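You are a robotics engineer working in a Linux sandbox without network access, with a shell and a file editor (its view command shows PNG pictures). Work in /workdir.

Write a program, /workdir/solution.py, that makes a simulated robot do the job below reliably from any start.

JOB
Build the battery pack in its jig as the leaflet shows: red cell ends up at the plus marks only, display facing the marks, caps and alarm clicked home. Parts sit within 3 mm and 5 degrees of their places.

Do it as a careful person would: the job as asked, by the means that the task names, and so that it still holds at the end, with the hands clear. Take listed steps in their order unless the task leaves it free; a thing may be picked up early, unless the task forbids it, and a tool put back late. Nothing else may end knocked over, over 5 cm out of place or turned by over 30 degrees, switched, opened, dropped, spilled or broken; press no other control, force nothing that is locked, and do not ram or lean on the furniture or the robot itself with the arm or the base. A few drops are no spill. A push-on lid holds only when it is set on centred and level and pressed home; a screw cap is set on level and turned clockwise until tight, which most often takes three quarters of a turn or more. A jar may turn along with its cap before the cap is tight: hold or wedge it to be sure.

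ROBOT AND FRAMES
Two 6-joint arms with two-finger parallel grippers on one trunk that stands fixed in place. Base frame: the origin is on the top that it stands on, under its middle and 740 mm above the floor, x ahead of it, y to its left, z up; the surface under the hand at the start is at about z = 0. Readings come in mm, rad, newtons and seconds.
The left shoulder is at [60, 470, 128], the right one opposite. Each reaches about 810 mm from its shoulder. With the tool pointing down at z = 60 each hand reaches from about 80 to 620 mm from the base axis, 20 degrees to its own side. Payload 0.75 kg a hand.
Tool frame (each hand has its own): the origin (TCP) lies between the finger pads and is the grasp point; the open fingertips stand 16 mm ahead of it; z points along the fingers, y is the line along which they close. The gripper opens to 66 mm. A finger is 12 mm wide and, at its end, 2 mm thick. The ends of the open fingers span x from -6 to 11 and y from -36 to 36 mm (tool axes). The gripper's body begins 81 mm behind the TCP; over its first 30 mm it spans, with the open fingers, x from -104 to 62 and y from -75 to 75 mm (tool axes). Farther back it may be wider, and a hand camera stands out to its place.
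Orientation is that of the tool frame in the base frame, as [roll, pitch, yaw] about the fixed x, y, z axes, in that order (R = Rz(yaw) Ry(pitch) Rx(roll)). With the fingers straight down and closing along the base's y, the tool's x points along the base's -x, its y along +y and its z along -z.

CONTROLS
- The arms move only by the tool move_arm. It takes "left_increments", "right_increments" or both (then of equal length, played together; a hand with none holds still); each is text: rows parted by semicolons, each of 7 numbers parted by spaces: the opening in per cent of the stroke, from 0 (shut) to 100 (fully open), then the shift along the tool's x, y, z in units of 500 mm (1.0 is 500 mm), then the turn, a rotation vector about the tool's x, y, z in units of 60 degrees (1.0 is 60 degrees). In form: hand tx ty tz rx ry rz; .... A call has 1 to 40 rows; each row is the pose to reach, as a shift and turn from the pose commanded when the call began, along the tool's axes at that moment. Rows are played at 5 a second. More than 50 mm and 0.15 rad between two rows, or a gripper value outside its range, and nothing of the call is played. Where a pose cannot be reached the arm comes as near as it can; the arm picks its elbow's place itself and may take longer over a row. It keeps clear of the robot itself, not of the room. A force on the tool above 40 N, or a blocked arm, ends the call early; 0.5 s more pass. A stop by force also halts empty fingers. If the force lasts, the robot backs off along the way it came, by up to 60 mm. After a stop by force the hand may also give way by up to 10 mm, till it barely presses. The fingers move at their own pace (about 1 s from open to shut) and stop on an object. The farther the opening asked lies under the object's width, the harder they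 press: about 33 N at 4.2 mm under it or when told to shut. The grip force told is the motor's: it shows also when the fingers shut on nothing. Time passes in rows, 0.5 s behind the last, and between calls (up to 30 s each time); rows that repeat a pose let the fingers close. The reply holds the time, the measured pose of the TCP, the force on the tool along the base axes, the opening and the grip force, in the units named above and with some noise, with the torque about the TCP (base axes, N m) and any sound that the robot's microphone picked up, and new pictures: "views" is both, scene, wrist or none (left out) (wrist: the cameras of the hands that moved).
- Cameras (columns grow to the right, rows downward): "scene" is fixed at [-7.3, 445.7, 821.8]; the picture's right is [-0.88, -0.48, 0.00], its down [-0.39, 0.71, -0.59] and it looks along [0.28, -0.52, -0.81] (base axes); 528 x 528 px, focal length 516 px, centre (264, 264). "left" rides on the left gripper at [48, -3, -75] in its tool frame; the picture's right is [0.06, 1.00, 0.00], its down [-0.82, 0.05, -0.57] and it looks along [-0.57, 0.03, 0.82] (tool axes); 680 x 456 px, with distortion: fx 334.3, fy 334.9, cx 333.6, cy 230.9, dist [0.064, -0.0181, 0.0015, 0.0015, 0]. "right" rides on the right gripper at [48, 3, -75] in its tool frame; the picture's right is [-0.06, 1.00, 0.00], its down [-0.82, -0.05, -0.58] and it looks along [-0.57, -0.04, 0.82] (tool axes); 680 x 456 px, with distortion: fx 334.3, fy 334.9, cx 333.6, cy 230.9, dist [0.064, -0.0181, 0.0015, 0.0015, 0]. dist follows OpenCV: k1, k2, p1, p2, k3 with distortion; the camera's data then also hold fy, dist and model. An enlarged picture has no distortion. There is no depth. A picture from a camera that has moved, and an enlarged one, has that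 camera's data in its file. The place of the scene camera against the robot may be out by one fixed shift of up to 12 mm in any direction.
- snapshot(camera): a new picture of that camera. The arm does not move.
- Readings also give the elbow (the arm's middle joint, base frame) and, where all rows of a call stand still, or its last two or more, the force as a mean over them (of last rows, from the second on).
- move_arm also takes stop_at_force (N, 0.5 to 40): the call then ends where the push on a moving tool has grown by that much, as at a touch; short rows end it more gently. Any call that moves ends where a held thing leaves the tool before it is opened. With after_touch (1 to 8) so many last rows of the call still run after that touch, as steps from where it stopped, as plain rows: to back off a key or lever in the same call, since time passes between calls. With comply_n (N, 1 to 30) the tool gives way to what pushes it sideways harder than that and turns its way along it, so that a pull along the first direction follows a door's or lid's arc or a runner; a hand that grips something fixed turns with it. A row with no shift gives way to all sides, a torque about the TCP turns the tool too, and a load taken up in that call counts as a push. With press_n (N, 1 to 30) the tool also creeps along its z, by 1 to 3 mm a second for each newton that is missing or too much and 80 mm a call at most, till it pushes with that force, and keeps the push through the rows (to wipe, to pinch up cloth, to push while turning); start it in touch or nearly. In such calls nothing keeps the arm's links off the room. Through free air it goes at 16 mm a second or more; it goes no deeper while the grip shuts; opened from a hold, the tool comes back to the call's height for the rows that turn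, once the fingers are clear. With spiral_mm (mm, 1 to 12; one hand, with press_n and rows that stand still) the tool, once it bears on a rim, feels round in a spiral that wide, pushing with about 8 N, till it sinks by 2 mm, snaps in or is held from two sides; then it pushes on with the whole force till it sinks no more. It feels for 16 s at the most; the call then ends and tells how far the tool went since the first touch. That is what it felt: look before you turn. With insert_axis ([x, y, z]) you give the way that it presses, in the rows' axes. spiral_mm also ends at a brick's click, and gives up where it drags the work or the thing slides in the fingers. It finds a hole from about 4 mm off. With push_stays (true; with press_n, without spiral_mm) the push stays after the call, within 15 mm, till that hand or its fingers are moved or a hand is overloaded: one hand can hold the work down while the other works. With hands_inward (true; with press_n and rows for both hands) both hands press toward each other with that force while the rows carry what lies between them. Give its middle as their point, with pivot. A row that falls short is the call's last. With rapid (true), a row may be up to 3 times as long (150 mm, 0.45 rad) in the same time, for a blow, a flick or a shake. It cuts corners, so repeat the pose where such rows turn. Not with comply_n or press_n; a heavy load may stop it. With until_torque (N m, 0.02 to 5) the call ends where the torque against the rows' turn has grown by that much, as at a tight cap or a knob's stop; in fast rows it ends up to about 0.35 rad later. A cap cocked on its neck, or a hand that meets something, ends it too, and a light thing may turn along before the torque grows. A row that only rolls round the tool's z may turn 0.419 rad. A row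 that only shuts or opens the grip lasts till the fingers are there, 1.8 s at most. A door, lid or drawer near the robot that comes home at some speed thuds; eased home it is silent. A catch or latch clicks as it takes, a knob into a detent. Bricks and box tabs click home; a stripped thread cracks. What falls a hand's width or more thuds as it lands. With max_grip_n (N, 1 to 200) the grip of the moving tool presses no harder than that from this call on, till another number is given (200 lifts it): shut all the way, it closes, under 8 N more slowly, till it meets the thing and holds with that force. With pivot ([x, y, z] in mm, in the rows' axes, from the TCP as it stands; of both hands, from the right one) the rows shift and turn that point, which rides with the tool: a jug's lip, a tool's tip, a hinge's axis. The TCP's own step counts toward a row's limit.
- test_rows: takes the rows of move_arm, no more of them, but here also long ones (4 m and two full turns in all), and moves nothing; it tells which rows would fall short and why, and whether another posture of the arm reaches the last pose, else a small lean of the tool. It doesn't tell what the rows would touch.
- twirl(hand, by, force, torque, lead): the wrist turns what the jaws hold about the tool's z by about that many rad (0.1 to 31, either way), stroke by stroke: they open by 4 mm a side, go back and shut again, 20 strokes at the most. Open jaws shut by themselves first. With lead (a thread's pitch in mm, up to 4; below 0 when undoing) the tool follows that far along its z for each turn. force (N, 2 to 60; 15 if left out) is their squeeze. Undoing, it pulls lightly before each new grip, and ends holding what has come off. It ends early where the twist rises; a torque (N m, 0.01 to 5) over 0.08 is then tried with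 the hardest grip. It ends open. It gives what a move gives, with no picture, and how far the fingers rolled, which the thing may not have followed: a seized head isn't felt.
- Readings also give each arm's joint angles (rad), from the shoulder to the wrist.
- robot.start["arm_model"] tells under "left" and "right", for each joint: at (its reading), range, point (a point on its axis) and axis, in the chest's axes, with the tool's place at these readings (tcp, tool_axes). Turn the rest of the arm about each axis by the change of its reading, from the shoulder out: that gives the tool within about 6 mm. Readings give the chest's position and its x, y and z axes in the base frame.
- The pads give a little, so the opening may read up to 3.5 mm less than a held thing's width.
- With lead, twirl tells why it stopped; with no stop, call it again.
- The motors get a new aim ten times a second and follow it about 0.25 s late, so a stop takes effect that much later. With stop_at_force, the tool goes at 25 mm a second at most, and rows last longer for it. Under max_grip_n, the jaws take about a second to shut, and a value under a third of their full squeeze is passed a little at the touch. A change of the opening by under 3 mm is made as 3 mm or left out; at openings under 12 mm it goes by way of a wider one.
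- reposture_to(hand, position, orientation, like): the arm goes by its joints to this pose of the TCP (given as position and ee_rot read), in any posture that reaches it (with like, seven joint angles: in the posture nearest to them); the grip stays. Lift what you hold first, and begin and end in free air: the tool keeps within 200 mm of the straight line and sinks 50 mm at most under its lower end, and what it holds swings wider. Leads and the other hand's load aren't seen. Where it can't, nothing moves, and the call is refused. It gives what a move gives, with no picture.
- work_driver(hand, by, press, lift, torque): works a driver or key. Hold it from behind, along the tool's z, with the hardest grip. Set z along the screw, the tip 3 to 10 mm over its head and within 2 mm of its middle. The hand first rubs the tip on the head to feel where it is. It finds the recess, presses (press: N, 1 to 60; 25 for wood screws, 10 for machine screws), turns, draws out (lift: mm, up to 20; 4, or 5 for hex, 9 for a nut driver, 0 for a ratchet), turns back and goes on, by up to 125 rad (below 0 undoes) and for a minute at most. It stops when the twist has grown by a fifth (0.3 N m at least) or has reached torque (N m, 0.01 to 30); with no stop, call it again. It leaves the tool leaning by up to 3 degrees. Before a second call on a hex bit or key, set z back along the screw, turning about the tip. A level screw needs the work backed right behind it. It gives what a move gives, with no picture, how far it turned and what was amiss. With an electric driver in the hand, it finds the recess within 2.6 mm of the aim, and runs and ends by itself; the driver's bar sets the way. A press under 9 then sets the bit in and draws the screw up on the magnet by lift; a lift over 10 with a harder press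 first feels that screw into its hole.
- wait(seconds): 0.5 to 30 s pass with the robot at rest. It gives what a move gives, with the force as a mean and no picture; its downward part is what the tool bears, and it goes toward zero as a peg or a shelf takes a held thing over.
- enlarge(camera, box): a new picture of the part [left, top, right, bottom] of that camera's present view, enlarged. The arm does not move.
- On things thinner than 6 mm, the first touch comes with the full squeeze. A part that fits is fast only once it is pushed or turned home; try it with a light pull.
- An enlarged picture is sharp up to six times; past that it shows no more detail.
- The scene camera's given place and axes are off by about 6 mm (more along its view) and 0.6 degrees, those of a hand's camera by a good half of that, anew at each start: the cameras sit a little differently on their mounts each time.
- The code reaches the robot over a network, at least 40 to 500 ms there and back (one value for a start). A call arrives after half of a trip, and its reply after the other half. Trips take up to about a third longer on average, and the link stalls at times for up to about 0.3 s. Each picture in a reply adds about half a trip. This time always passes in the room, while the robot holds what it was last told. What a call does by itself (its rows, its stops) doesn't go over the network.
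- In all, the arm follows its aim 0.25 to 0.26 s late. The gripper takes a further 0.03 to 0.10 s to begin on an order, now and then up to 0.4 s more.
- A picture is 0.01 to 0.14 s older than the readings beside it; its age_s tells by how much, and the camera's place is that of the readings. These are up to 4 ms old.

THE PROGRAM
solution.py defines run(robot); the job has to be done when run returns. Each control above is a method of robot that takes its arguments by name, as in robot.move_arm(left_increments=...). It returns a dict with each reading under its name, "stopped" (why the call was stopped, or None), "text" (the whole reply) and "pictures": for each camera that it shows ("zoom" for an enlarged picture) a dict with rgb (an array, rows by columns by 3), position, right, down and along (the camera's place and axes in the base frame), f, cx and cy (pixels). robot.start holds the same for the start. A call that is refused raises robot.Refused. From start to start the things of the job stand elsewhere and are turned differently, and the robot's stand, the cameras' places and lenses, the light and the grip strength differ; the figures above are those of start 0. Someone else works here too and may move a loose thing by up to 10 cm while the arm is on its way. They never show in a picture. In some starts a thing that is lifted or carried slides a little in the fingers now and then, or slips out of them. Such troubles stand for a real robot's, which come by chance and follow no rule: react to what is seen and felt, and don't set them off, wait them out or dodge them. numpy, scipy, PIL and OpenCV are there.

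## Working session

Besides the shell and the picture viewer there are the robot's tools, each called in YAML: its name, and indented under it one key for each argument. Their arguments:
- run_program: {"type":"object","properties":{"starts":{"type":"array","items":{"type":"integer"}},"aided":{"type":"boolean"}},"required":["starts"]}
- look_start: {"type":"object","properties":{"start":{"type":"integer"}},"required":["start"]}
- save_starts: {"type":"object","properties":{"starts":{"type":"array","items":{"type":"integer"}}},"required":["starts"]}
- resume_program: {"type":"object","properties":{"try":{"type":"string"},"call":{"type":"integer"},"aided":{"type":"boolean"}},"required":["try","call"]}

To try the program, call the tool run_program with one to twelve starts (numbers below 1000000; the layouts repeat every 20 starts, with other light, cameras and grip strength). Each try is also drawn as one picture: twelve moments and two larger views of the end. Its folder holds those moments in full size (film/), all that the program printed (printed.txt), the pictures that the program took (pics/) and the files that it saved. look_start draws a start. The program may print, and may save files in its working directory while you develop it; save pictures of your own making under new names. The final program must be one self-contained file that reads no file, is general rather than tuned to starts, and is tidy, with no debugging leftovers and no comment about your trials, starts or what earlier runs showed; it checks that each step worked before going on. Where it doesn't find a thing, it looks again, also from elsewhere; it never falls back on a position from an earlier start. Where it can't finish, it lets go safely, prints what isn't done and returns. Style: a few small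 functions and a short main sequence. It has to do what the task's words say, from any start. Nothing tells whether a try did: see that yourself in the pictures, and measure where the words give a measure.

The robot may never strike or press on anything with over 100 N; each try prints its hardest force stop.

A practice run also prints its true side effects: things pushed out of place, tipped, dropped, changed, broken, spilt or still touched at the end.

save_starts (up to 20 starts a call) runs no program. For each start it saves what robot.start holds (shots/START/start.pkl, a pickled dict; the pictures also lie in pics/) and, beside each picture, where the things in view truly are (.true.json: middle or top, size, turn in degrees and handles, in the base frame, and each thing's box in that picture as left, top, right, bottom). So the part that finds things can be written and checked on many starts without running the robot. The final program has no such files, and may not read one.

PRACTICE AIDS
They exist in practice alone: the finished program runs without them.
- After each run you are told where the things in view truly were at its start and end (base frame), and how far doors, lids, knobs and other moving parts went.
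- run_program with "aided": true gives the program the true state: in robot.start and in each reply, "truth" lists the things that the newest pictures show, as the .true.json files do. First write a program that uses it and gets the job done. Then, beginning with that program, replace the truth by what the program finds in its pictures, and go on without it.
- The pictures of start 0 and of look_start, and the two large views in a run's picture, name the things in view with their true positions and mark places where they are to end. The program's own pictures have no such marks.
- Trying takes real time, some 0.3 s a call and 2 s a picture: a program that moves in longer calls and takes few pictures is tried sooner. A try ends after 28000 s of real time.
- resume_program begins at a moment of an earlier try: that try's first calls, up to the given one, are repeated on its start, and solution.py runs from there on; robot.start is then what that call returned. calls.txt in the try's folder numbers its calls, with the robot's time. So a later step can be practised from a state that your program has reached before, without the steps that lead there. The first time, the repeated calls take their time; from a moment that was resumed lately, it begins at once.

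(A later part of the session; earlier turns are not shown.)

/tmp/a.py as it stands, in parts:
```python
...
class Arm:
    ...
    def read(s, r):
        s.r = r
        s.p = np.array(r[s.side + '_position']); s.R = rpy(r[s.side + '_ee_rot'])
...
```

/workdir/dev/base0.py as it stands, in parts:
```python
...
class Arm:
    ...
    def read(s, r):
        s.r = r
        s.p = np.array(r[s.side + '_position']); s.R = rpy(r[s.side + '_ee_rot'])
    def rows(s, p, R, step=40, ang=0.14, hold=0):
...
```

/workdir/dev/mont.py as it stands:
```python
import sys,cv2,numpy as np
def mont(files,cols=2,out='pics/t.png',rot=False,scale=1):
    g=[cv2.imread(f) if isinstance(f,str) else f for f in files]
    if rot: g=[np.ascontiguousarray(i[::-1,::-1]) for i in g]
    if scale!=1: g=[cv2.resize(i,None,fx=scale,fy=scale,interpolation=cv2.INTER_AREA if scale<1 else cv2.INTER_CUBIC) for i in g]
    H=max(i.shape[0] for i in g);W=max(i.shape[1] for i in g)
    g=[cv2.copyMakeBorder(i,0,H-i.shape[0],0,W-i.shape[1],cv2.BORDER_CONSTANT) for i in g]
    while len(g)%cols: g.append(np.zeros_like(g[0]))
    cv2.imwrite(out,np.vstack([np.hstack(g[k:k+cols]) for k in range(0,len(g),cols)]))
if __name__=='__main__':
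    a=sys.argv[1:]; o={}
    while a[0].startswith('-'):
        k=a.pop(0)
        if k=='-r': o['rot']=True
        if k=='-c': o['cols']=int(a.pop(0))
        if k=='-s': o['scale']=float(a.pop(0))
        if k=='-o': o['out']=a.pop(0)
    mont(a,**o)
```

```bash
cd /workdir; cat runs/004_start0/printed.txt
```

```text
right [ 0.9  1.6 -4.4] dq(mrad) [-1. 17. -9.  1.  6.  7.] None
right [-1.9 -2.3  2.1] dq(mrad) [ 1. -9.  8.  0.  3.  5.] None
right [ 0.7  1.  -4. ] dq(mrad) [ 5. 15. -8. -6.  3. -2.] None
right [-0.7 -1.6  0.1] dq(mrad) [ 4. -6. 11. -8. -4.  3.] None
right [-0.7 -2.5  1.9] dq(mrad) [ 1. -7.  4. -7.  3. -2.] None
right [0.1 0.3 3.5] dq(mrad) [  3.   0. -11.  -8.   4.   4.] None
right [-0.8  2.5 -5.6] dq(mrad) [ 6. 18. -6. -4.  1. -5.] None
right [-1.3 -1.5  1.8] dq(mrad) [  5. -10.   9.  -5.  -4.   6.] None
right [ 0.6  0.7 -4.6] dq(mrad) [  4.  16.  -5. -10.   3.   0.] None
right [-1.9  1.6 -2.8] dq(mrad) [ 7.  5.  4. -2. -2.  8.] None
right [-0.6  0.3  2.4] dq(mrad) [-2. -2. -4.  7.  3.  0.] None
right [-2.8  0.2  1.7] dq(mrad) [ 7. -7.  8. -5. -4. -1.] None
right [-0.6  1.4 -5.8] dq(mrad) [ 6. 14. -2. -5. -2. -0.] None
right [-0.5  0.6 -4. ] dq(mrad) [ 4. 13. -3. -7.  4.  7.] None
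right [ 0.6  0.9 -4.9] dq(mrad) [ 3. 15. -6. -5.  5. -3.] None
right [ 1.1  2.3 -3.6] dq(mrad) [ 0. 16. -8. -1. -0.  6.] None
right [-0.5 -0.2  3.2] dq(mrad) [ 4. -6. -2. -5.  0. -4.] None
right [ 1.   1.4 -5.1] dq(mrad) [-1. 18. -7. -1.  4.  4.] None
right [ 0.7  0.8 -5.6] dq(mrad) [ 2. 17. -4. -7.  4.  4.] None
right [-0.3  1.5 -2.6] dq(mrad) [ 4.  6.  2. -3. -6. 13.] None
right [-0.8 -1.7  2. ] dq(mrad) [-0. -8.  6.  1. -1.  5.] None
right [ 1.   0.8 -3.6] dq(mrad) [-0. 11. -2. -1. -2. -4.] None
0 2 [1.3 0.3 4.9] [  1. -10.  -1.  -1.  -3.   1.] [-0.1, 0.6, 3.4]
0 4 [ 2.5 -0.1  2.3] [ 3. -8.  4. -1. -4.  3.] [-4.8, -9.3, -1.5]
0 6 [ 5.  -0.6  2.2] [ 2. -8.  5. -1. -4.  2.] [-4.2, -8.3, -2.1]
0 4 [ 5.1 -0.5  2.2] [-2. -5.  1. -1. -3. -2.] [-3.0, -5.7, -0.7]
0 2 [3.2 0.1 1.4] [-2. -2. -3. -1. -2. -3.] [2.8, 5.3, 4.5]
0 0 [1.4 0.4 0.5] [-3.  1. -3. -0. -2. -3.] [3.7, 6.6, 3.2]
0 -2 [-0.6  0.6 -0.4] [-3.  4. -6.  0. -1. -4.] [2.8, 5.7, 2.1]
0 -4 [-2.6 -0.4 -3.1] [-4.  7. -2.  0. -2. -4.] [4.7, 10.3, 2.7]
0 -6 [-4.4  0.5 -3.4] [-3.  9. -4.  1. -1. -4.] [4.6, 9.9, 1.7]
0 -4 [-4.5  0.3 -3.4] [ 1.  7. -0.  0. -2.  0.] [3.7, 8.5, 2.0]
0 -2 [-3.3 -0.1 -3.3] [ 4.  4.  6.  0. -5.  3.] [-0.8, -1.1, -1.7]
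0 0 [-1.9 -0.7 -2.8] [ 4.  1.  9. -0. -6.  4.] [-2.9, -7.2, -3.6]
1 2 [-1.2  0.9  0.2] [ 3. -6. 10. -0. -6.  3.] [-4.3, -11.9, -3.0]
1 4 [-0.6  2.3  1.8] [  1. -10.  11.  -0.  -5.   2.] [-5.5, -12.8, -3.0]
1 6 [0.4 4.4 1.6] [-3. -8.  8. -2. -4.  1.] [-5.8, -13.0, -3.6]
1 4 [0.4 4.5 1.4] [ 1.  1. -3. -2. -2.  2.] [2.9, 6.2, 3.7]
1 2 [-0.1  3.  -0.8] [ 3.  7. -7. -2.  2.  3.] [3.5, 9.4, 3.8]
1 0 [-1.   1.6 -4.3] [ 4. 12. -5. -2.  1.  4.] [4.1, 12.8, 2.2]
1 -2 [-0.1 -0.6 -6.7] [ 3. 19. -6. -2.  0.  3.] [6.4, 16.2, 0.6]
1 -4 [-0.6 -2.4 -7.1] [ 3. 18. -5. -2.  0.  2.] [7.2, 15.2, 1.2]
1 -6 [-0.4 -4.6 -6.7] [ 2. 18. -5. -2. -1.  1.] [6.6, 16.3, 1.6]
1 -4 [-0.4 -4.7 -6.5] [ 1. 11.  7. -2. -5. -0.] [2.1, 5.8, -1.8]
1 -2 [ 0.2 -3.7 -4.9] [-1.  3. 12. -2. -7. -1.] [-1.8, -5.5, -4.3]
1 0 [ 0.3 -1.7 -1.4] [-1. -4. 11. -2. -8. -2.] [-3.2, -9.1, -5.2]
2 2 [ 0.3 -1.8  0.4] [-1. -3. 10. -2. -7. -1.] [-3.6, -7.8, -3.4]
2 4 [ 0.5 -1.8  1.7] [-1. -2. 10. -3. -7. -0.] [-3.9, -8.8, -3.7]
2 6 [ 0.7 -2.1  3.5] [-1. -2. 11. -3. -5.  1.] [-3.3, -8.3, -5.1]
2 4 [ 0.9 -1.7  3.7] [-1. -2.  3. -3.  0. -0.] [-0.4, 0.7, 0.0]
2 2 [ 1.2 -0.6  3.4] [-1. -3. -0. -2. -1. -1.] [2.7, 6.4, 3.2]
2 0 [ 1.3 -0.1  3.2] [-1. -4. -5. -2.  1. -2.] [2.2, 4.9, 3.7]
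2 -2 [ 1.1 -0.1  1. ] [-1. -5. -4. -2.  0. -3.] [1.8, 4.4, 4.9]
2 -4 [1.1 0.5 0.3] [-1. -4. -6. -2. -0. -4.] [1.4, 2.5, 4.3]
2 -6 [ 1.1  0.6 -0.6] [-1. -5. -7. -2.  3. -3.] [0.7, 1.2, 4.1]
2 -4 [ 1.   0.4 -1. ] [-1. -4. -2. -2. -3. -2.] [1.5, 3.2, 2.8]
2 -2 [ 0.4 -0.6 -1.5] [-1. -3.  3. -2. -5. -1.] [-0.7, -1.0, -0.6]
2 0 [ 0.2 -1.2 -1.4] [-1. -2.  9. -2. -8. -0.] [-1.9, -4.6, -2.7]
left [ 1.1  2.5 -0.6] dq(mrad) [-5. -4.  5. -2. -3.  4.] None
left [1.1 1.5 0.4] dq(mrad) [ 1. -0. -0. -9.  3. -4.] None
left [-1.6  0.7 -0.4] dq(mrad) [ 4.  1. -1. -7.  5.  2.] None
left [-0.3 -0.1  1. ] dq(mrad) [  2.  12. -24.  -3.  16.   4.] None
left [ 1.  -1.4 -4.7] dq(mrad) [ 3. 16. -4. -5. -1.  7.] None
left [-0.5  1.6  0.4] dq(mrad) [ 2. -4.  4. -6.  2. -2.] None
left [  2.6  -2.  -12.2] dq(mrad) [  0.  39. -28.   2.  13.  10.] None
left [  0.7  -3.2 -10.9] dq(mrad) [  4.  33. -18.  -4.   8.   7.] None
left [ 0.4 -1.9 -2.2] dq(mrad) [ 4. 10. -4. -2. -4.  4.] None
left [-0.2  2.   0.6] dq(mrad) [-1. -7.  8. -2. -5. -3.] None
left [-0.5  1.6  0.4] dq(mrad) [ 3. -1.  1. -5.  6.  0.] None
left [ 2.4 -0.6 -8.2] dq(mrad) [-3. 24. -8. -0.  3. -4.] None
left [1.4 1.8 0. ] dq(mrad) [-2.  0. -2. -3.  3.  0.] None
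left [ 0.4 -0.1  0.9] dq(mrad) [  1.   9. -18.  -4.  14.   1.] None
left [-0.9 -2.2 -9.4] dq(mrad) [  4.  30. -13.  -5.  11.   0.] None
left [ 1.2 -1.3 -9. ] dq(mrad) [ 1. 21. -2. -3.  1.  2.] None
left [-0.1  0.4  0.9] dq(mrad) [ 0. -3.  2. -0. -3. -4.] None
left [ 0.8 -1.7 -6. ] dq(mrad) [  5.  18.  -6. -12.   4.  10.] None
left [-0.6 -0.5  0.5] dq(mrad) [ 4. -1.  1. -4. -3.  0.] None
left [ 0.2 -2.4 -3.5] dq(mrad) [ 3. 16. -6. -2.  4.  1.] None
left [-0.3 -1.4  1.1] dq(mrad) [  5.  20. -40.  -5.  24.  -5.] None
left [ 0.6 -1.1 -6.1] dq(mrad) [  4.  17.  -4. -10.  -1.   8.] None
```

```bash
mkdir -p /workdir/src; cd /workdir; cat > src/a_geom.py <<'EOF'
import cv2
import numpy as np
from scipy.ndimage import gaussian_filter1d
from scipy.spatial.transform import Rotation

X, Y, Z = np.eye(3)
RNG = np.random.default_rng(0)


# ---------------------------------------------------------------- poses (4 x 4, mm)

def pose(shift=(0, 0, 0), rot=None):
    out = np.eye(4)
    out[:3, 3] = shift
    if rot is not None:
        out[:3, :3] = rot
    return out


def turn(axis, degrees):
    return pose(rot=cv2.Rodrigues(np.radians(degrees) * np.asarray(axis, float))[0])


def inv(t):
    return pose(-t[:3, :3].T @ t[:3, 3], t[:3, :3].T)


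def apply(t, points):
    return np.asarray(points, float) @ t[:3, :3].T + t[:3, 3]


def step(v):
    """The pose of six numbers: a shift in mm and a rotation vector in degrees."""
    return pose(v[:3], cv2.Rodrigues(np.radians(np.asarray(v[3:], float)))[0])


def unstep(t):
    return np.r_[t[:3, 3], Rotation.from_matrix(t[:3, :3]).as_rotvec(degrees=True)]


def unit(v):
    return v / np.maximum(np.linalg.norm(v, axis=-1, keepdims=True), 1e-9)


def angle(a, b):
    return np.degrees(np.arccos(np.clip(unit(a) @ unit(b), -1, 1)))
EOF
cat > src/b_shape.py <<'EOF'


# ---------------------------------------------------------------- shapes

PAINT = dict(wood=(200, 165, 120), mat=(105, 165, 125), black=(45, 43, 43), dark=(15, 15, 15),
             grey=(135, 132, 132), teal=(55, 145, 160), red=(200, 50, 45), yellow=(220, 185, 55),
             pcb=(40, 125, 60), orange=(235, 110, 35), amber=(235, 165, 40), white=(240, 238, 230),
             silver=(195, 190, 185), blue=(45, 85, 165))
HUE = {name: i for i, name in enumerate(PAINT)}


def tones(rgb):
    """Red against green, blue against green and brightness, all as logarithms."""
    logs = np.log(np.asarray(rgb, np.float32) + 20)
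    return logs @ np.float32([[1, 0, 0.15], [-1, -1, 0.15], [0, 1, 0.15]])


TONES = tones(list(PAINT.values()))


def box(paint, size, z0, z1, at=(0, 0), bevel=0.0):
    half = np.array(size) / 2
    return [(*(at - half), z0, *(at + half), z1, HUE[paint], 0, bevel)]


def disc(paint, width, z0, z1, at=(0, 0), bevel=0.0):
    return [box(paint, (width, width), z0, z1, at)[0][:7] + (1, bevel)]


def walls(paint, outer, inner, z0, z1, at=(0, 0)):
    (ox, oy), (ix, iy) = outer, inner
    return [solid for s in (-1, 1) for solid in
            box(paint, ((ox - ix) / 2, oy), z0, z1, (at[0] + s * (ox + ix) / 4, at[1]))
            + box(paint, (ix, (oy - iy) / 2), z0, z1, (at[0], at[1] + s * (oy + iy) / 4))]


class Shape:
    """Upright boxes and cylinders, with sample points along their edges."""

    def __init__(self, solids, spacing=1.5):
        table = np.array(solids, float)
        self.solids = solids
        self.lo, self.hi = table[:, :3], table[:, 3:6]
        self.paint, self.round, self.bevel = table[:, 6].astype(int), table[:, 7] > 0, table[:, 8]
        self.mid, self.half = (self.lo + self.hi) / 2, (self.hi - self.lo) / 2
        self.bounds = np.array([self.lo.min(0), self.hi.max(0)])
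        self.spacing = spacing
        point, n1, n2, owner = (np.concatenate(c) for c in zip(*self.outline()))
        e = 0.01
        beside = [self.inside(point + e * a * n1 + e * b * n2) for a, b in ((1, -1), (-1, 1), (1, 1))]
        real = (beside[0] == beside[1]) & ~beside[2] | (beside[0] ^ beside[1]) & beside[2]
        self.edges = point[real], n1[real], n2[real], owner[real]

    def outline(self):
        for i, (mid, half) in enumerate(zip(self.mid, self.half)):
            def spread(length):
                n = int(np.clip(length / self.spacing, 1, 70))
                return (np.arange(n)[:, None] + 0.5) / n
            if self.round[i]:
                a = spread(max(2 * np.pi * half[0], 10 * self.spacing)) * 2 * np.pi
                out = np.cos(a) * X + np.sin(a) * Y
                lines = [(mid + out * half[0] + s * half[2] * Z, out, s * Z) for s in (-1, 1)]
            else:
                lines = [(mid + half * (a * u + b * v + (2 * spread(2 * half @ w) - 1) * w), a * u, b * v)
                         for u, v, w in ((X, Y, Z), (Y, Z, X), (Z, X, Y)) if half @ w > 0.6
                         for a in (-1, 1) for b in (-1, 1)]
            for p, n1, n2 in lines:
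                yield p, n1 + 0 * p, n2 + 0 * p, np.full(len(p), i)

    def gap(self, points):
        """Distance from each point to the nearest solid; below zero inside."""
        d = np.abs(points[:, None] - self.mid)
        q = d - self.half
        if self.round.any():
            q[:, self.round, 0] = np.hypot(d[:, self.round, 0], d[:, self.round, 1]) - self.half[self.round, 0]
            q[:, self.round, 1] = -1e3
        return (np.linalg.norm(np.maximum(q, 0), axis=2) + np.minimum(q.max(2), 0)).min(1)

    def inside(self, points):
        return self.gap(points) < 0

    def cast(self, eye, rays):
        """How far along each ray the shape is met, and the paint there."""
        far, paint = np.full(len(rays), np.inf), np.zeros(len(rays), int)
        per = 1 / np.where(np.abs(rays) < 1e-9, 1e-9, rays)
        a, b = (self.bounds[0] - eye) * per, (self.bounds[1] - eye) * per
        use = np.flatnonzero(np.minimum(a, b).max(1) <= np.maximum(a, b).min(1))
        if len(use):
            enter, leave = [], []
            for k in range(3):
                a, b = np.outer(per[use, k], self.lo[:, k] - eye[k]), np.outer(per[use, k], self.hi[:, k] - eye[k])
                enter.append(np.minimum(a, b))
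                leave.append(np.maximum(a, b))
            if self.round.any():
                flat, to = rays[use, :2], self.mid[self.round, :2] - eye[:2]
                aa, bb = (flat ** 2).sum(1, keepdims=True) + 1e-12, flat @ to.T
                root = bb ** 2 - aa * ((to ** 2).sum(1) - self.half[self.round, 0] ** 2)
                reach = np.sign(root) * np.sqrt(np.abs(root))
                enter[0][:, self.round], leave[0][:, self.round] = (bb - reach) / aa, (bb + reach) / aa
            enter = np.maximum(np.maximum(enter[0], enter[1]), enter[2])
            enter[(enter > np.minimum(np.minimum(leave[0], leave[1]), leave[2])) | (enter < 0)] = np.inf
            far[use], paint[use] = enter.min(1), self.paint[enter.argmin(1)]
        return far, paint

    def edges_from(self, eye):
        """Points and directions of the edges that face the eye, with the flanks of the cylinders."""
        point, n1, n2, owner = self.edges
        ray, along = unit(point - eye), np.cross(n1, n2)
        facing = np.c_[(ray * n1).sum(1), (ray * n2).sum(1)] < 0
        side = unit(np.cross(along, ray))
        side *= np.sign((side * (n1 + n2)).sum(1, keepdims=True))
        side = np.where(facing.all(1, keepdims=True), unit(n1 + n2), side)
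        point = point + self.bevel[owner, None] * (side - n1 - n2)
        points, alongs = [point], [along]
        for i in np.flatnonzero(self.round & (self.half[:, 2] > 1)):
            to = eye - self.mid[i]
            spread = np.arccos(min(1, self.half[i, 0] / np.hypot(to[0], to[1])))
            height = np.arange(self.lo[i, 2] + 1, self.hi[i, 2] - self.bevel[i] - 0.5, self.spacing)[:, None] * Z
            for a in np.arctan2(to[1], to[0]) + np.array([-spread, spread]):
                points.append(self.mid[i] * (1, 1, 0) + self.half[i, 0] * (np.cos(a) * X + np.sin(a) * Y) + height)
                alongs.append(Z + 0 * height)
        return np.concatenate(points), np.concatenate(alongs)
EOF
cat > src/d_fit.py <<'EOF'


# ---------------------------------------------------------------- pictures and fitting

class View:
    """A picture without distortion, and the pose of the camera that took it."""

    def __init__(self, picture):
        self.rgb, self.f = picture["rgb"], picture["f"]
        self.centre = np.array([picture["cx"], picture["cy"]]) - 0.5
        if "dist" in picture:
            lens = np.array([[self.f, 0, self.centre[0]], [0, picture["fy"], self.centre[1]], [0, 0, 1]])
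            plain = np.array([[self.f, 0, self.centre[0]], [0, self.f, self.centre[1]], [0, 0, 1]])
            self.rgb = cv2.undistort(self.rgb, lens, np.array(picture["dist"], float), None, plain)
        axes = np.array([picture[k] for k in ("right", "down", "along")]).T
        self.pose = pose(picture["position"], Rotation.from_matrix(axes).as_matrix())
        self.tones = tones(cv2.GaussianBlur(self.rgb, (0, 0), 0.7))
        self.open = (self.rgb.max(2) > 0).astype(np.uint8)
        self.open[:3] = self.open[-3:] = self.open[:, :3] = self.open[:, -3:] = 0

    @property
    def eye(self):
        return self.pose[:3, 3]

    def project(self, points):
        p = apply(inv(self.pose), points)
        return self.centre + self.f * p[..., :2] / np.maximum(p[..., 2:], 1)

    def rays(self, pixels):
        flat = (np.asarray(pixels, float) - self.centre) / self.f
        return unit(np.concatenate([flat, np.ones_like(flat[..., :1])], -1) @ self.pose[:3, :3].T)

    def on_level(self, pixels, z):
        ray = self.rays(pixels)
        return self.eye + ray * (z - self.eye[2]) / np.minimum(ray[..., 2:], -0.05)

    def shows(self, pixels):
        return sample(self.open, pixels, cv2.INTER_NEAREST) > 0


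def sample(image, pixels, mode=cv2.INTER_LINEAR):
    grid = np.float32(pixels) if pixels.ndim == 3 else np.float32(pixels)[:, None]
    if not grid.size:
        return np.zeros(pixels.shape[:-1] + image.shape[2:], image.dtype)
    out = cv2.remap(image, grid, None, mode)
    return out if pixels.ndim == 3 else out[:, 0]


def trace(bodies, eye, rays):
    """Range and paint of what each ray meets first, among the bodies and the table."""
    far = np.where(rays[:, 2] < 0, -eye[2] / np.minimum(rays[:, 2], -1e-9), np.inf)
    paint = np.full(len(rays), HUE["wood"])
    for shape, at in bodies:
        reach, hue = shape.cast(apply(inv(at), eye), rays @ at[:3, :3])
        paint = np.where(reach < far, hue, paint)
        far = np.minimum(far, reach)
    return far, paint


def visible_edges(view, shape, at, others):
    """Edge points of a body that a view should show: place, pixel, normal and the paints on both sides."""
    point, along = shape.edges_from(apply(inv(at), view.eye))
    point, along = apply(at, point), along @ at[:3, :3].T
    pixel = view.project(point)
    run = view.project(point + 0.1 * along) - pixel
    normal = unit(run[:, ::-1] * (1, -1))
    reach = np.linalg.norm(point - view.eye, axis=1)
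    keep = view.shows(pixel) & (np.linalg.norm(run, axis=1) * reach > 0.03 * view.f)
    point, pixel, normal, reach = point[keep], pixel[keep], normal[keep], reach[keep]
    bodies = [(shape, at)] + list(others)
    apart = np.maximum(1.2, 0.6 * view.f / reach)[:, None]
    far, paint = trace(bodies, view.eye, view.rays(np.r_[pixel, pixel - apart * normal, pixel + apart * normal]))
    keep = far[:len(reach)] > reach - 0.7 - 2 * shape.bevel.max()
    return point[keep], pixel[keep], normal[keep], paint.reshape(3, -1)[1:].T[keep]


def edge_response(view, pixel, normal, paints, span):
    """How much the picture looks like each expected edge, at every pixel step along its normal."""
    offsets = np.arange(-span - 1, span + 2)[None, :, None]
    line = pixel[:, None] + offsets * normal[:, None]
    across = (normal[:, ::-1] * (1, -1))[:, None]
    profile = sum(sample(view.tones, line + k * across) for k in (-1.3, 0, 1.3)) / 3
    slope = profile[:, 2:] - profile[:, :-2]
    wanted = TONES[paints[:, 1]] - TONES[paints[:, 0]]
    strength = np.linalg.norm(slope, axis=2)
    agree = (unit(slope) * unit(wanted)[:, None]).sum(2)
    distinct = np.linalg.norm(wanted, axis=1, keepdims=True) > 0.3
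    weight = np.where(distinct, np.clip(agree * 1.5, 0, 1), 0.5)
    free = sample(view.open, line, cv2.INTER_NEAREST)
    return strength * free[:, 2:] * free[:, :-2], weight


def edge_rows(view, point, normal, frame):
    """Pixels that each edge point moves along its normal per mm and degree that the frame moves."""
    local = apply(inv(view.pose), point)
    towards = np.c_[normal, -(normal * local[:, :2]).sum(1) / local[:, 2]] * (view.f / local[:, 2:])
    towards = towards @ view.pose[:3, :3].T @ frame[:3, :3]
    return np.c_[towards, np.radians(np.cross(apply(inv(frame), point), towards))]


def nearest_peaks(strength, weight, guess, width):
    """For each edge point the best gradient peak near the guess: its offset and its worth."""
    span = strength.shape[1] // 2
    left, mid, right = strength[:, :-2], strength[:, 1:-1], strength[:, 2:]
    peak = (mid >= left) & (mid > right)
    where = np.arange(1 - span, span) + 0.5 * (right - left) / np.maximum(2 * mid - left - right, 1e-6) * peak
    worth = peak * weight[:, 1:-1] * mid ** 2 / (mid ** 2 + 0.07 ** 2)
    worth = worth * np.exp(-0.5 * ((where - guess[:, None]) / width) ** 2)
    best = np.arange(len(mid)), worth.argmax(1)
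    return where[best], worth[best]


def coarse_shift(rows, response, spread):
    """The pose change, drawn from the prior, under which most edge points fall on edges."""
    pick = RNG.permutation(len(rows))[:500]
    rows, response, span = rows[pick], response[pick], response.shape[1] // 2
    prior = np.linalg.inv(spread)
    mean, cov = np.zeros(6), spread
    for blur in np.geomspace(max(span / 7, 1.2), 1.0, 6):
        soft = np.pad(gaussian_filter1d(response, blur, axis=1) * np.sqrt(blur), ((0, 0), (1, 1)))
        tries = np.r_[[mean], mean + RNG.normal(size=(700, 6)) @ np.linalg.cholesky(cov).T]
        index = np.clip(np.rint(tries @ rows.T) + span + 1, 0, 2 * span + 2).astype(int)
        score = soft[np.arange(len(rows)), index].mean(1) - 0.002 * ((tries @ prior) * tries).sum(1)
        best = tries[np.argsort(-score)[:25]]
        mean, cov = best[:8].mean(0), 1.3 * np.cov(best.T) + 0.002 * spread
    return best[0]


def fit(shape, at, views, sigma, others=(), frame=None, coarse=True):
    """Moves a body till its edges lie on those in the views.

    sigma is how unsure its pose is (mm and degrees, along and about the axes of frame).
    Returns the pose, the share of its edges that was found, and what the views tell of the pose.
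    """
    frame = at if frame is None else frame
    spread = np.diag(np.square(sigma, dtype=float)) if np.ndim(sigma) == 1 else sigma
    prior, total = np.linalg.inv(spread), np.zeros(6)
    share, info = 0.0, np.zeros((6, 6))
    for wide in ((True, False, False) if coarse else (False, False)):
        now = frame @ step(total) @ inv(frame) @ at
        seen = [(view, *visible_edges(view, shape, now, others)) for view in views]
        seen = [s for s in seen if len(s[1]) > 3]
        if sum(len(s[1]) for s in seen) < 12:
            return at, 0.0, np.zeros((6, 6))
        rows = np.concatenate([edge_rows(s[0], s[1], s[3], frame @ pose(total[:3])) for s in seen])
        span = int(np.clip(2.5 * np.sqrt(((rows @ spread) * rows).sum(1)).mean() + 4, 8, 90)) if wide else 7
        strength, weight = map(np.concatenate, zip(*(edge_response(s[0], *s[2:], span) for s in seen)))
        change = np.zeros(6)
        if wide:
            change = coarse_shift(rows, weight * strength ** 2 / (strength ** 2 + 0.12 ** 2), spread)
        for width in (3, 2.2, 1.6, 1.2, 1.2):
            where, worth = nearest_peaks(strength, weight, rows @ change, width)
            trust = worth / max(1.0, worth.sum() / 40) / 0.6 ** 2
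            info = (rows.T * trust) @ rows
            change = np.linalg.solve(info + prior, (rows.T * trust) @ where - prior @ total)
        total = unstep(pose(total[:3]) @ step(change) @ step(np.r_[0, 0, 0, total[3:]]))
        share = worth.sum() / np.where(weight.min(1) == 0.5, 0.5, 1.0).sum()
    return frame @ step(total) @ inv(frame) @ at, share, info
EOF
cat > dev/dims.py <<'EOF'
D = dict(bx0=-85, bx1=175, by=275, bz=9.2, jx=37, jy=190, jix=29, jiy=181.5, jz=18, cw=28, cl=180.5, cz=37, tl=15, tz=66, pitch=24.6, pk=22.4, floor=12,
         pin=82.7, pind=5, pinz=94, mz=27.5, ml=10, mw=3, ho=29, hi=23, hz=23, hx0=-17, hx1=43, hy=187, hp=45,
         rx0=61, rx1=161, ry=-112, rd=45, rw=8, rz=18, ax=3, ay=-190, aox=12, aoy=30, aix=6.5, aiy=24, az=16)
def fixture_solids(d):
    from types import SimpleNamespace
    d = SimpleNamespace(**d)
    s = box('mat', (d.bx1 - d.bx0, 2 * d.by), d.bz - 0.6, d.bz, ((d.bx0 + d.bx1) / 2, 0))
    s += walls('grey', (d.jx, d.jy), (d.jix, d.jiy), d.bz, d.jz)
    for x in (d.hx0, d.hx1):
        for k in (-1, 0, 1):
            s += walls('grey', (d.ho, d.ho), (d.hi, d.hi), d.bz, d.hz, (x, d.hy + k * d.hp))
    for k in (-1, 1):
        s += box('grey', (d.rx1 - d.rx0, d.rw), d.bz, d.rz, ((d.rx0 + d.rx1) / 2, d.ry + k * d.rd), 0.6)
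    s += walls('grey', (d.aox, d.aoy), (d.aix, d.aiy), d.bz, d.az, (d.ax, d.ay))
    inner = d.cl - 2 * d.tl
    s += box('black', (d.cw, inner), d.bz, d.floor)
    s += walls('black', (d.cw, inner), (d.pk, 5 * d.pitch + d.pk), d.floor, d.cz)
    for k in range(-2, 3):
        s += box('black', (d.pk, d.pitch - d.pk), d.floor, d.cz, (0, k * d.pitch))
    for k in (-1, 1):
        s += box('black', (d.cw, d.tl), d.bz, d.tz, (0, k * (d.cl - d.tl) / 2), 0.6)
        s += disc('silver', d.pind, d.tz, d.pinz, (0, k * d.pin), 2.2)
    for k in range(6):
        at = (-d.cw / 2 - 0.2, (2.5 - k) * d.pitch)
        s += box('white' if k % 2 else 'red', (0.4, d.ml), d.mz - d.mw / 2, d.mz + d.mw / 2, at)
        if k % 2 == 0: s += box('red', (0.4, d.mw), d.mz - d.ml / 2, d.mz + d.ml / 2, at)
    return s
EOF
cat > dev/lib.py <<'EOF'
import sys, json, pickle, glob, os, time
sys.path.insert(0, '/workdir/dev')
from mont import mont
for f in ('src/a_geom.py', 'src/b_shape.py', 'src/d_fit.py', 'dev/dims.py'):
    exec(compile(open('/workdir/' + f).read(), f, 'exec'))
np.set_printoptions(precision=2, suppress=True, linewidth=170)
def loadpic(png):
    d = json.load(open(png[:-4] + '.json')); d['rgb'] = np.ascontiguousarray(cv2.imread(png)[:, :, ::-1]); return d
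def overlay(view, bodies, scale=2, crop=None):
    im = cv2.resize(view.rgb[:, :, ::-1], None, fx=scale, fy=scale, interpolation=cv2.INTER_CUBIC)
    for i, (s, at) in enumerate(bodies):
        _, px, n, pa = visible_edges(view, s, at, bodies[:i] + bodies[i + 1:])
        for p in (px + 0.5) * scale - 0.5:
            cv2.circle(im, tuple(np.int32(np.rint(p * 16))), 16, (255, 0, 255), -1, cv2.LINE_AA, 4)
    if crop: im = im[int(crop[1] * scale):int(crop[3] * scale), int(crop[0] * scale):int(crop[2] * scale)]
    return im
def locate(view, shape, at, sigma, others=(), coarse=True):
    frame = pose(view.eye)
    new, share, info = fit(shape, at, [view], sigma, others, frame, coarse)
    view.pose = at @ inv(new) @ view.pose
    return share, info
EOF
cat > /tmp/t.py <<'EOF'
exec(open('/workdir/dev/lib.py').read())
S=Shape(fixture_solids(D),2.5); at=pose((282,-25,0))
print(len(S.edges[0]),len(S.lo))
Z_=sorted(glob.glob('runs/003_start0/pics/*_zoom.png'))
ims=[]
for f in (Z_[0],Z_[1],Z_[-1],'runs/004_start0/pics/002_right.png'):
    v=View(loadpic(f)); p0=v.pose.copy(); t=time.time()
    print(locate(v,S,at,[6,6,6,3,3,3])[0],locate(v,S,at,[3,3,3,1,1,1])[0],unstep(inv(p0)@v.pose),time.time()-t)
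    ims.append(overlay(v,[(S,at)],1.2))
mont(ims,rot=True)
EOF
python3 /tmp/t.py
```

```text
4246 58
0.38804385607062025 0.39688288035154223 [ 1.54  7.19  1.79 -0.3  -1.19 -2.63] 0.2334456443786621
0.40172517631809773 0.39249775486225574 [-8.99 -2.34 -1.1  -3.56  1.58 -2.6 ] 0.2710452079772949
0.4409240846330034 0.44002486786112777 [-11.81  12.     4.51   2.     3.87  -0.29] 0.16109561920166016
0.4414166881306571 0.4512237329638086 [ -4.09  -1.21 -19.33   1.45   1.37  -1.66] 0.26780271530151367
```

View /workdir/pics/t.png

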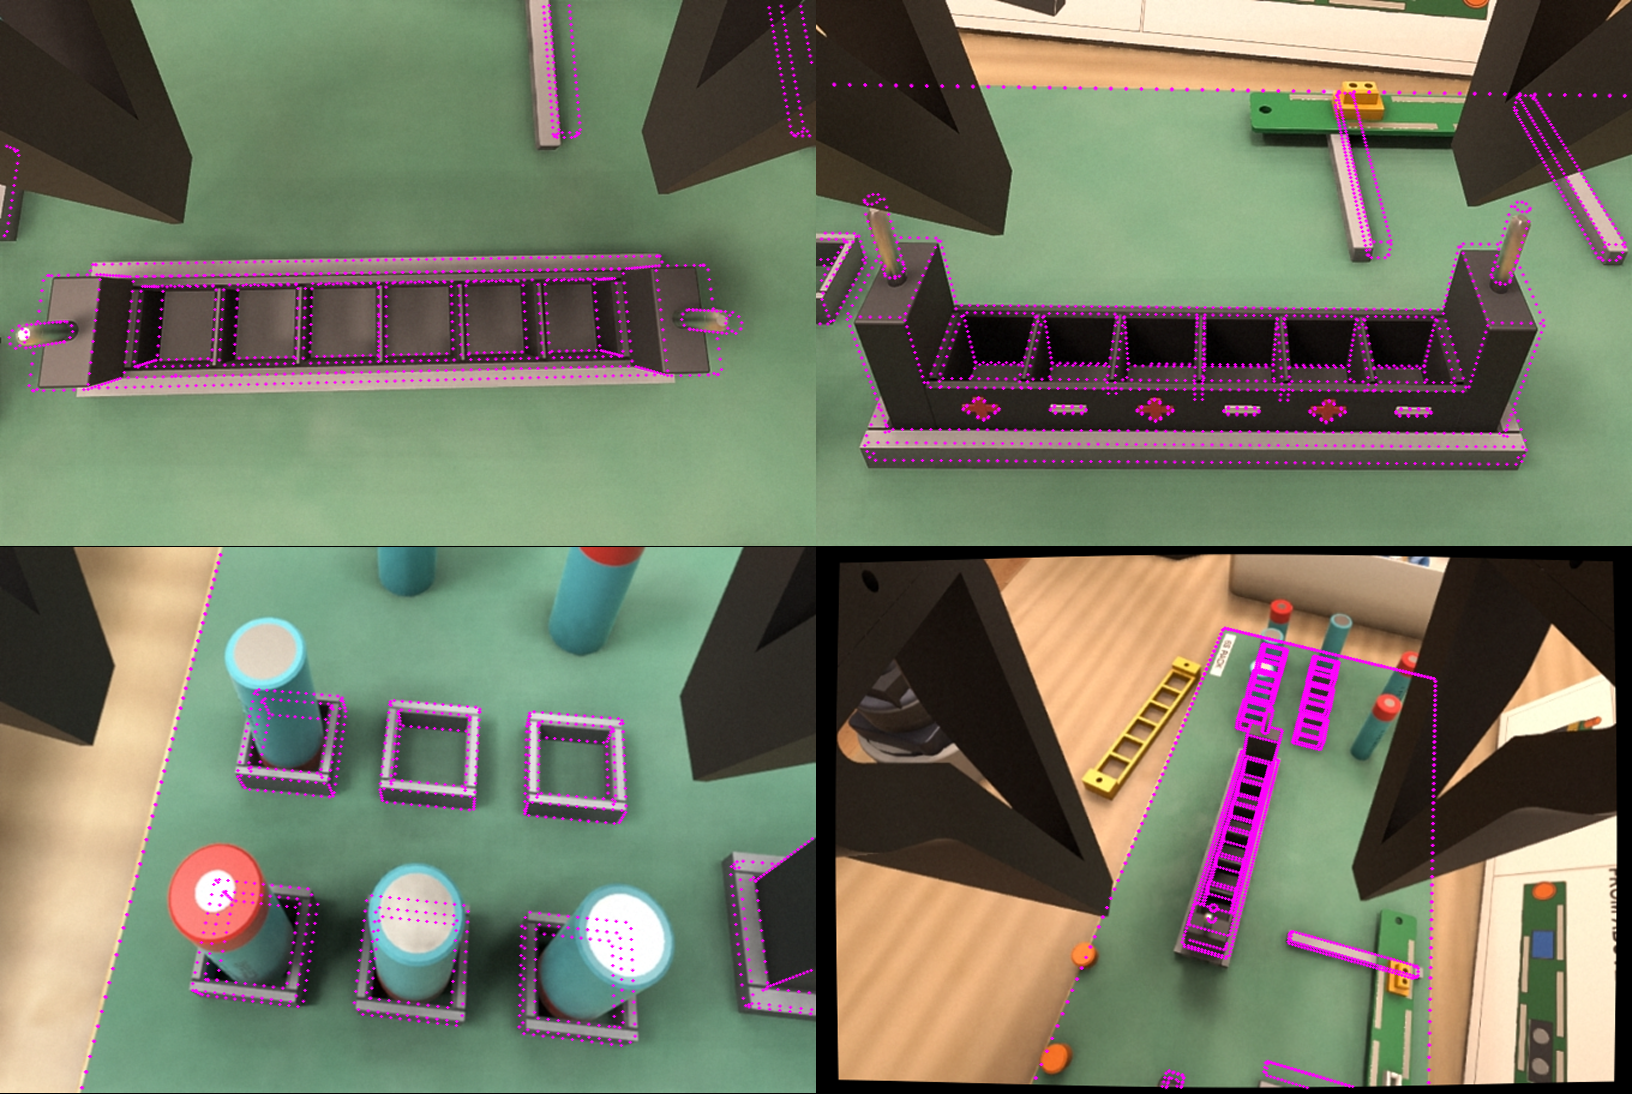

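```bash
cd /workdir; cat >> dev/lib.py <<'EOF'
from scipy.spatial import cKDTree
def bundle(make, D, free, items, spacing, iters=6, widths=(3,2.5,2,1.5,1.2,1.2), sig=None, sigd=1.0, verbose=True):
    """items: list of dict(view, at, others, sigma); at is refined for each view on its own."""
    D = dict(D); D0 = dict(D)
    for it in range(iters):
        S = Shape(make(D), spacing)
        T0 = np.array(make(D), float)[:, :6]
        dT = [(np.array(make({**D, k: D[k] + 0.01}), float)[:, :6] - T0) / 0.01 for k in free]
        K = len(free); A = np.eye(K) / sigd ** 2 * 1.0; b = -np.array([D[k] - D0[k] for k in free]) / sigd ** 2; sh = []; back = []
        for I in items:
            v = I['view']
            I['at'], share, _ = fit(S, I['at'], [v], I.get('sigma', [2, 2, 2, 1, 1, 1]), I.get('others', ()), coarse=False)
            at = I['at']; sh.append(share)
            pt, px, n, pa = visible_edges(v, S, at, I.get('others', ()))
            if len(pt) < 10: continue
            loc = apply(inv(at), pt)
            dist, idx = cKDTree(S.edges[0]).query(loc); own = S.edges[3][idx]
            for j in np.flatnonzero(S.round & (S.half[:, 2] > 1)):
                m = (np.abs(np.linalg.norm(loc[:, :2] - S.mid[j, :2], axis=1) - S.half[j, 0]) < 1e-3) & (loc[:, 2] > S.lo[j, 2] + .5) & (loc[:, 2] < S.hi[j, 2] - .5)
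                own[m] = j
            c = np.clip((loc - S.lo[own]) / (S.hi[own] - S.lo[own]), 0, 1)
            rows = edge_rows(v, pt, n, at)
            Jd = np.stack([((d[own, :3] * (1 - c) + d[own, 3:] * c) * rows[:, :3]).sum(1) for d in dT], 1)
            st, w = edge_response(v, px, n, pa, 10)
            where, worth = nearest_peaks(st, w, np.zeros(len(px)), widths[min(it, len(widths) - 1)])
            Hc = (rows.T * worth) @ rows + np.diag(1 / np.square(I.get('sigma', [2, 2, 2, 1, 1, 1]), dtype=float)); Hx = (Jd.T * worth) @ rows
            A += (Jd.T * worth) @ Jd - Hx @ np.linalg.solve(Hc, Hx.T)
            b += (Jd.T * worth) @ where - Hx @ np.linalg.solve(Hc, (rows.T * worth) @ where)
        d = np.linalg.solve(A, b) * 1.3
        for k, x in zip(free, d): D[k] = round(float(D[k] + x), 3)
        if verbose: print(it, 'share %.3f' % np.mean(sh), 'max change %.2f' % np.abs(d).max())
    print(', '.join('%s=%.2f' % (k, v) for k, v in D.items()))
    return D
def finger_mask(pics):
    m = np.percentile([View(p).rgb.max(2) for p in pics], 80, axis=0) < 95
    return cv2.dilate(m.astype(np.uint8), np.ones((9, 9))) > 0
EOF
cat > /tmp/t.py <<'EOF'
exec(open('/workdir/dev/lib.py').read())
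D.update(rd=50,jx=40,jy=192,tz=64,pinz=93,ho=30,hi=24,rx0=56,rx1=166)
S=Shape(fixture_solids(D),2.5); at=pose((282,-25,0))
cell=Shape(disc('teal',21,0,70))
others=[(cell,pose((x,y,9.2))) for x,y in ((265,207),(265,117),(397,176),(265,162),(379,113),(325,207))]
others+=[(Shape(box('pcb',(28,181),18,21)),pose((423,-137,0))),(Shape(box('black',(13,38),16,40)),pose((285,-215,0)))]
log=pickle.load(open('runs/004_start0/log.pkl','rb'))
masks={s:finger_mask([l['r']['pictures'][s] for l in log if l['side']==s and l['tag']=='cal']) for s in ('left','right')}
pickle.dump(masks,open('dev/masks.pkl','wb'))
items=[]
for l in log:
    if l['tag']!='cal': continue
    v=View(l['r']['pictures'][l['side']]); v.open[masks[l['side']]]=0
    p0=v.pose.copy()
    a=locate(v,S,at,[8,8,8,3,3,3],others)[0]; b=locate(v,S,at,[3,3,3,1,1,1],others)[0]
    if b>0.3: items.append(dict(view=v,at=at,others=others,sigma=[5,5,5,2,2,2]))
    print(l['side'],'%.2f %.2f'%(a,b),unstep(inv(p0)@v.pose))
Z_=sorted(glob.glob('runs/003_start0/pics/*_zoom.png'))
for f in (Z_[0],Z_[1],Z_[2],Z_[-1],Z_[-2]):
    v=View(loadpic(f)); locate(v,S,at,[6,6,6,3,3,3],others);locate(v,S,at,[3,3,3,1,1,1],others)
    items.append(dict(view=v,at=at,others=others,sigma=[5,5,5,2,2,2]))
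free=[k for k in D if k not in ('by','bz')]
D=bundle(fixture_solids,D,free,items,2.5,iters=14,widths=(4,4,3,3,3,2.5,2,2,1.5,1.5,1.2),sigd=2)
pickle.dump(D,open('dev/D.pkl','wb'))
S=Shape(fixture_solids(D),2.5)
mont([overlay(I['view'],[(S,I['at'])]+others,1.2) for I in items[-5:-1]],rot=True)
EOF
python3 /tmp/t.py
```

```text
right 0.56 0.58 [ -5.79   5.16 -15.93   2.     1.51  -1.7 ]
right 0.43 0.60 [ -2.07   4.96 -14.24   1.78   2.37  -0.85]
right 0.52 0.56 [-5.2   1.68 -8.63  0.34 -0.08 -3.35]
right 0.52 0.61 [-5.04  1.26 -7.   -1.45 -0.22 -3.67]
right 0.48 0.55 [-4.17  5.73 -6.67 -2.09  0.08 -2.85]
right 0.41 0.59 [-2.86  4.08 -9.77 -0.86 -1.03 -2.52]
right 0.47 0.59 [ 0.45  3.58 -5.39 -3.08  0.01 -2.62]
right 0.51 0.57 [-0.16  3.   -7.28 -2.67 -0.66 -2.44]
right 0.50 0.61 [-3.66  1.34 -2.9  -3.42  1.2  -2.68]
right 0.47 0.56 [-5.69  1.43 -8.9   0.07  0.13 -3.65]
right 0.43 0.57 [ -7.36  -2.21 -14.89  -0.54   3.9    0.16]
right 0.43 0.59 [ -0.23   7.21 -14.78   1.66   1.93  -0.51]
right 0.45 0.55 [ -8.21   1.89 -12.36   1.34   2.03  -1.31]
right 0.49 0.56 [ -5.68  -0.74 -15.12   0.8    3.29  -1.47]
right 0.36 0.53 [ -8.43  13.35 -12.53   1.37   0.31  -2.53]
right 0.47 0.55 [ -4.4    3.93 -10.4    0.79  -0.52  -2.89]
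right 0.34 0.59 [  2.04   6.87 -10.22  -2.34  -0.24  -2.36]
right 0.47 0.57 [-2.12  2.27 -8.95 -0.56 -1.08 -2.98]
right 0.30 0.53 [ -8.07   7.52 -10.34   0.2    0.48  -3.09]
right 0.48 0.57 [ -5.39   2.74 -10.62   0.23  -0.33  -3.25]
right 0.33 0.61 [ -5.83  -0.65 -13.65   0.7    3.47  -0.81]
right 0.59 0.59 [ -6.2    3.91 -14.54   1.78   2.29  -1.89]
left 0.57 0.58 [ 2.24  4.36 -3.33  0.18 -0.15 -2.42]
left 0.51 0.53 [ 0.43 13.5  -2.82  1.52  1.22 -1.19]
left 0.53 0.55 [ 1.08  3.75  4.59 -0.5   1.63 -1.07]
left 0.54 0.56 [ 2.3   6.96 -3.12  0.78  0.33 -1.87]
left 0.57 0.58 [ 1.77  4.27 -2.58 -0.54 -0.05 -2.5 ]
left 0.48 0.50 [-0.26  3.39  2.13  0.76  1.09 -1.71]
left 0.55 0.55 [ 0.63 11.63 -4.24  0.65  1.74 -0.78]
left 0.49 0.50 [-0.51  2.63  3.17  0.35  1.51 -1.26]
left 0.53 0.53 [ 1.17  4.82 -2.41 -0.1   0.24 -2.62]
left 0.56 0.57 [ 0.08  2.36  1.52  0.26  0.88 -1.81]
left 0.45 0.47 [-0.46  0.76  2.46 -0.19 -0.03 -2.38]
left 0.46 0.46 [-4.72  5.38 -0.13  0.42  2.08 -1.11]
left 0.56 0.55 [-6.01  6.05 -0.6   0.35  2.36 -0.87]
left 0.50 0.51 [ 1.18  2.24  3.48  0.24  1.25 -1.33]
left 0.52 0.53 [-4.52  2.6   3.81  0.76  1.4  -1.71]
left 0.56 0.57 [ 4.98  4.77 -4.9   0.01 -0.39 -2.58]
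left 0.50 0.51 [-1.49  3.2   1.98  0.66  1.37 -1.63]
left 0.53 0.53 [ 3.12  2.79 -1.23  0.09 -0.02 -2.35]
left 0.47 0.50 [ 3.47  2.15  0.39 -0.17 -0.58 -2.05]
left 0.51 0.52 [-0.65  4.06 -0.18  0.8   0.64 -2.15]
left 0.52 0.52 [-0.38  1.89  4.18 -0.13  1.69 -1.02]
left 0.50 0.52 [ 1.15  2.27 -0.51  0.29  0.49 -2.28]
0 share 0.542 max change 5.41
1 share 0.638 max change 4.66
2 share 0.637 max change 1.76
3 share 0.639 max change 9.39
4 share 0.639 max change 4.38
5 share 0.639 max change 3.38
6 share 0.641 max change 0.41
7 share 0.642 max change 2.07
8 share 0.642 max change 0.99
9 share 0.642 max change 0.27
10 share 0.642 max change 0.17
11 share 0.641 max change 0.07
12 share 0.641 max change 0.09
13 share 0.640 max change 0.11
bx0=-83.47, bx1=173.72, by=275.00, bz=9.20, jx=41.31, jy=195.17, jix=30.12, jiy=184.19, jz=19.85, cw=27.85, cl=181.69, cz=35.21, tl=13.36, tz=66.73, pitch=25.29, pk=25.07, floor=10.59, pin=84.53, pind=4.64, pinz=94.73, mz=29.38, ml=11.21, mw=5.25, ho=29.32, hi=22.57, hz=22.61, hx0=-17.18, hx1=43.48, hy=189.07, hp=45.50, rx0=59.62, rx1=164.31, ry=-113.33, rd=50.55, rw=8.36, rz=17.52, ax=5.07, ay=-192.37, aox=7.66, aoy=28.62, aix=7.59, aiy=28.09, az=9.27
```

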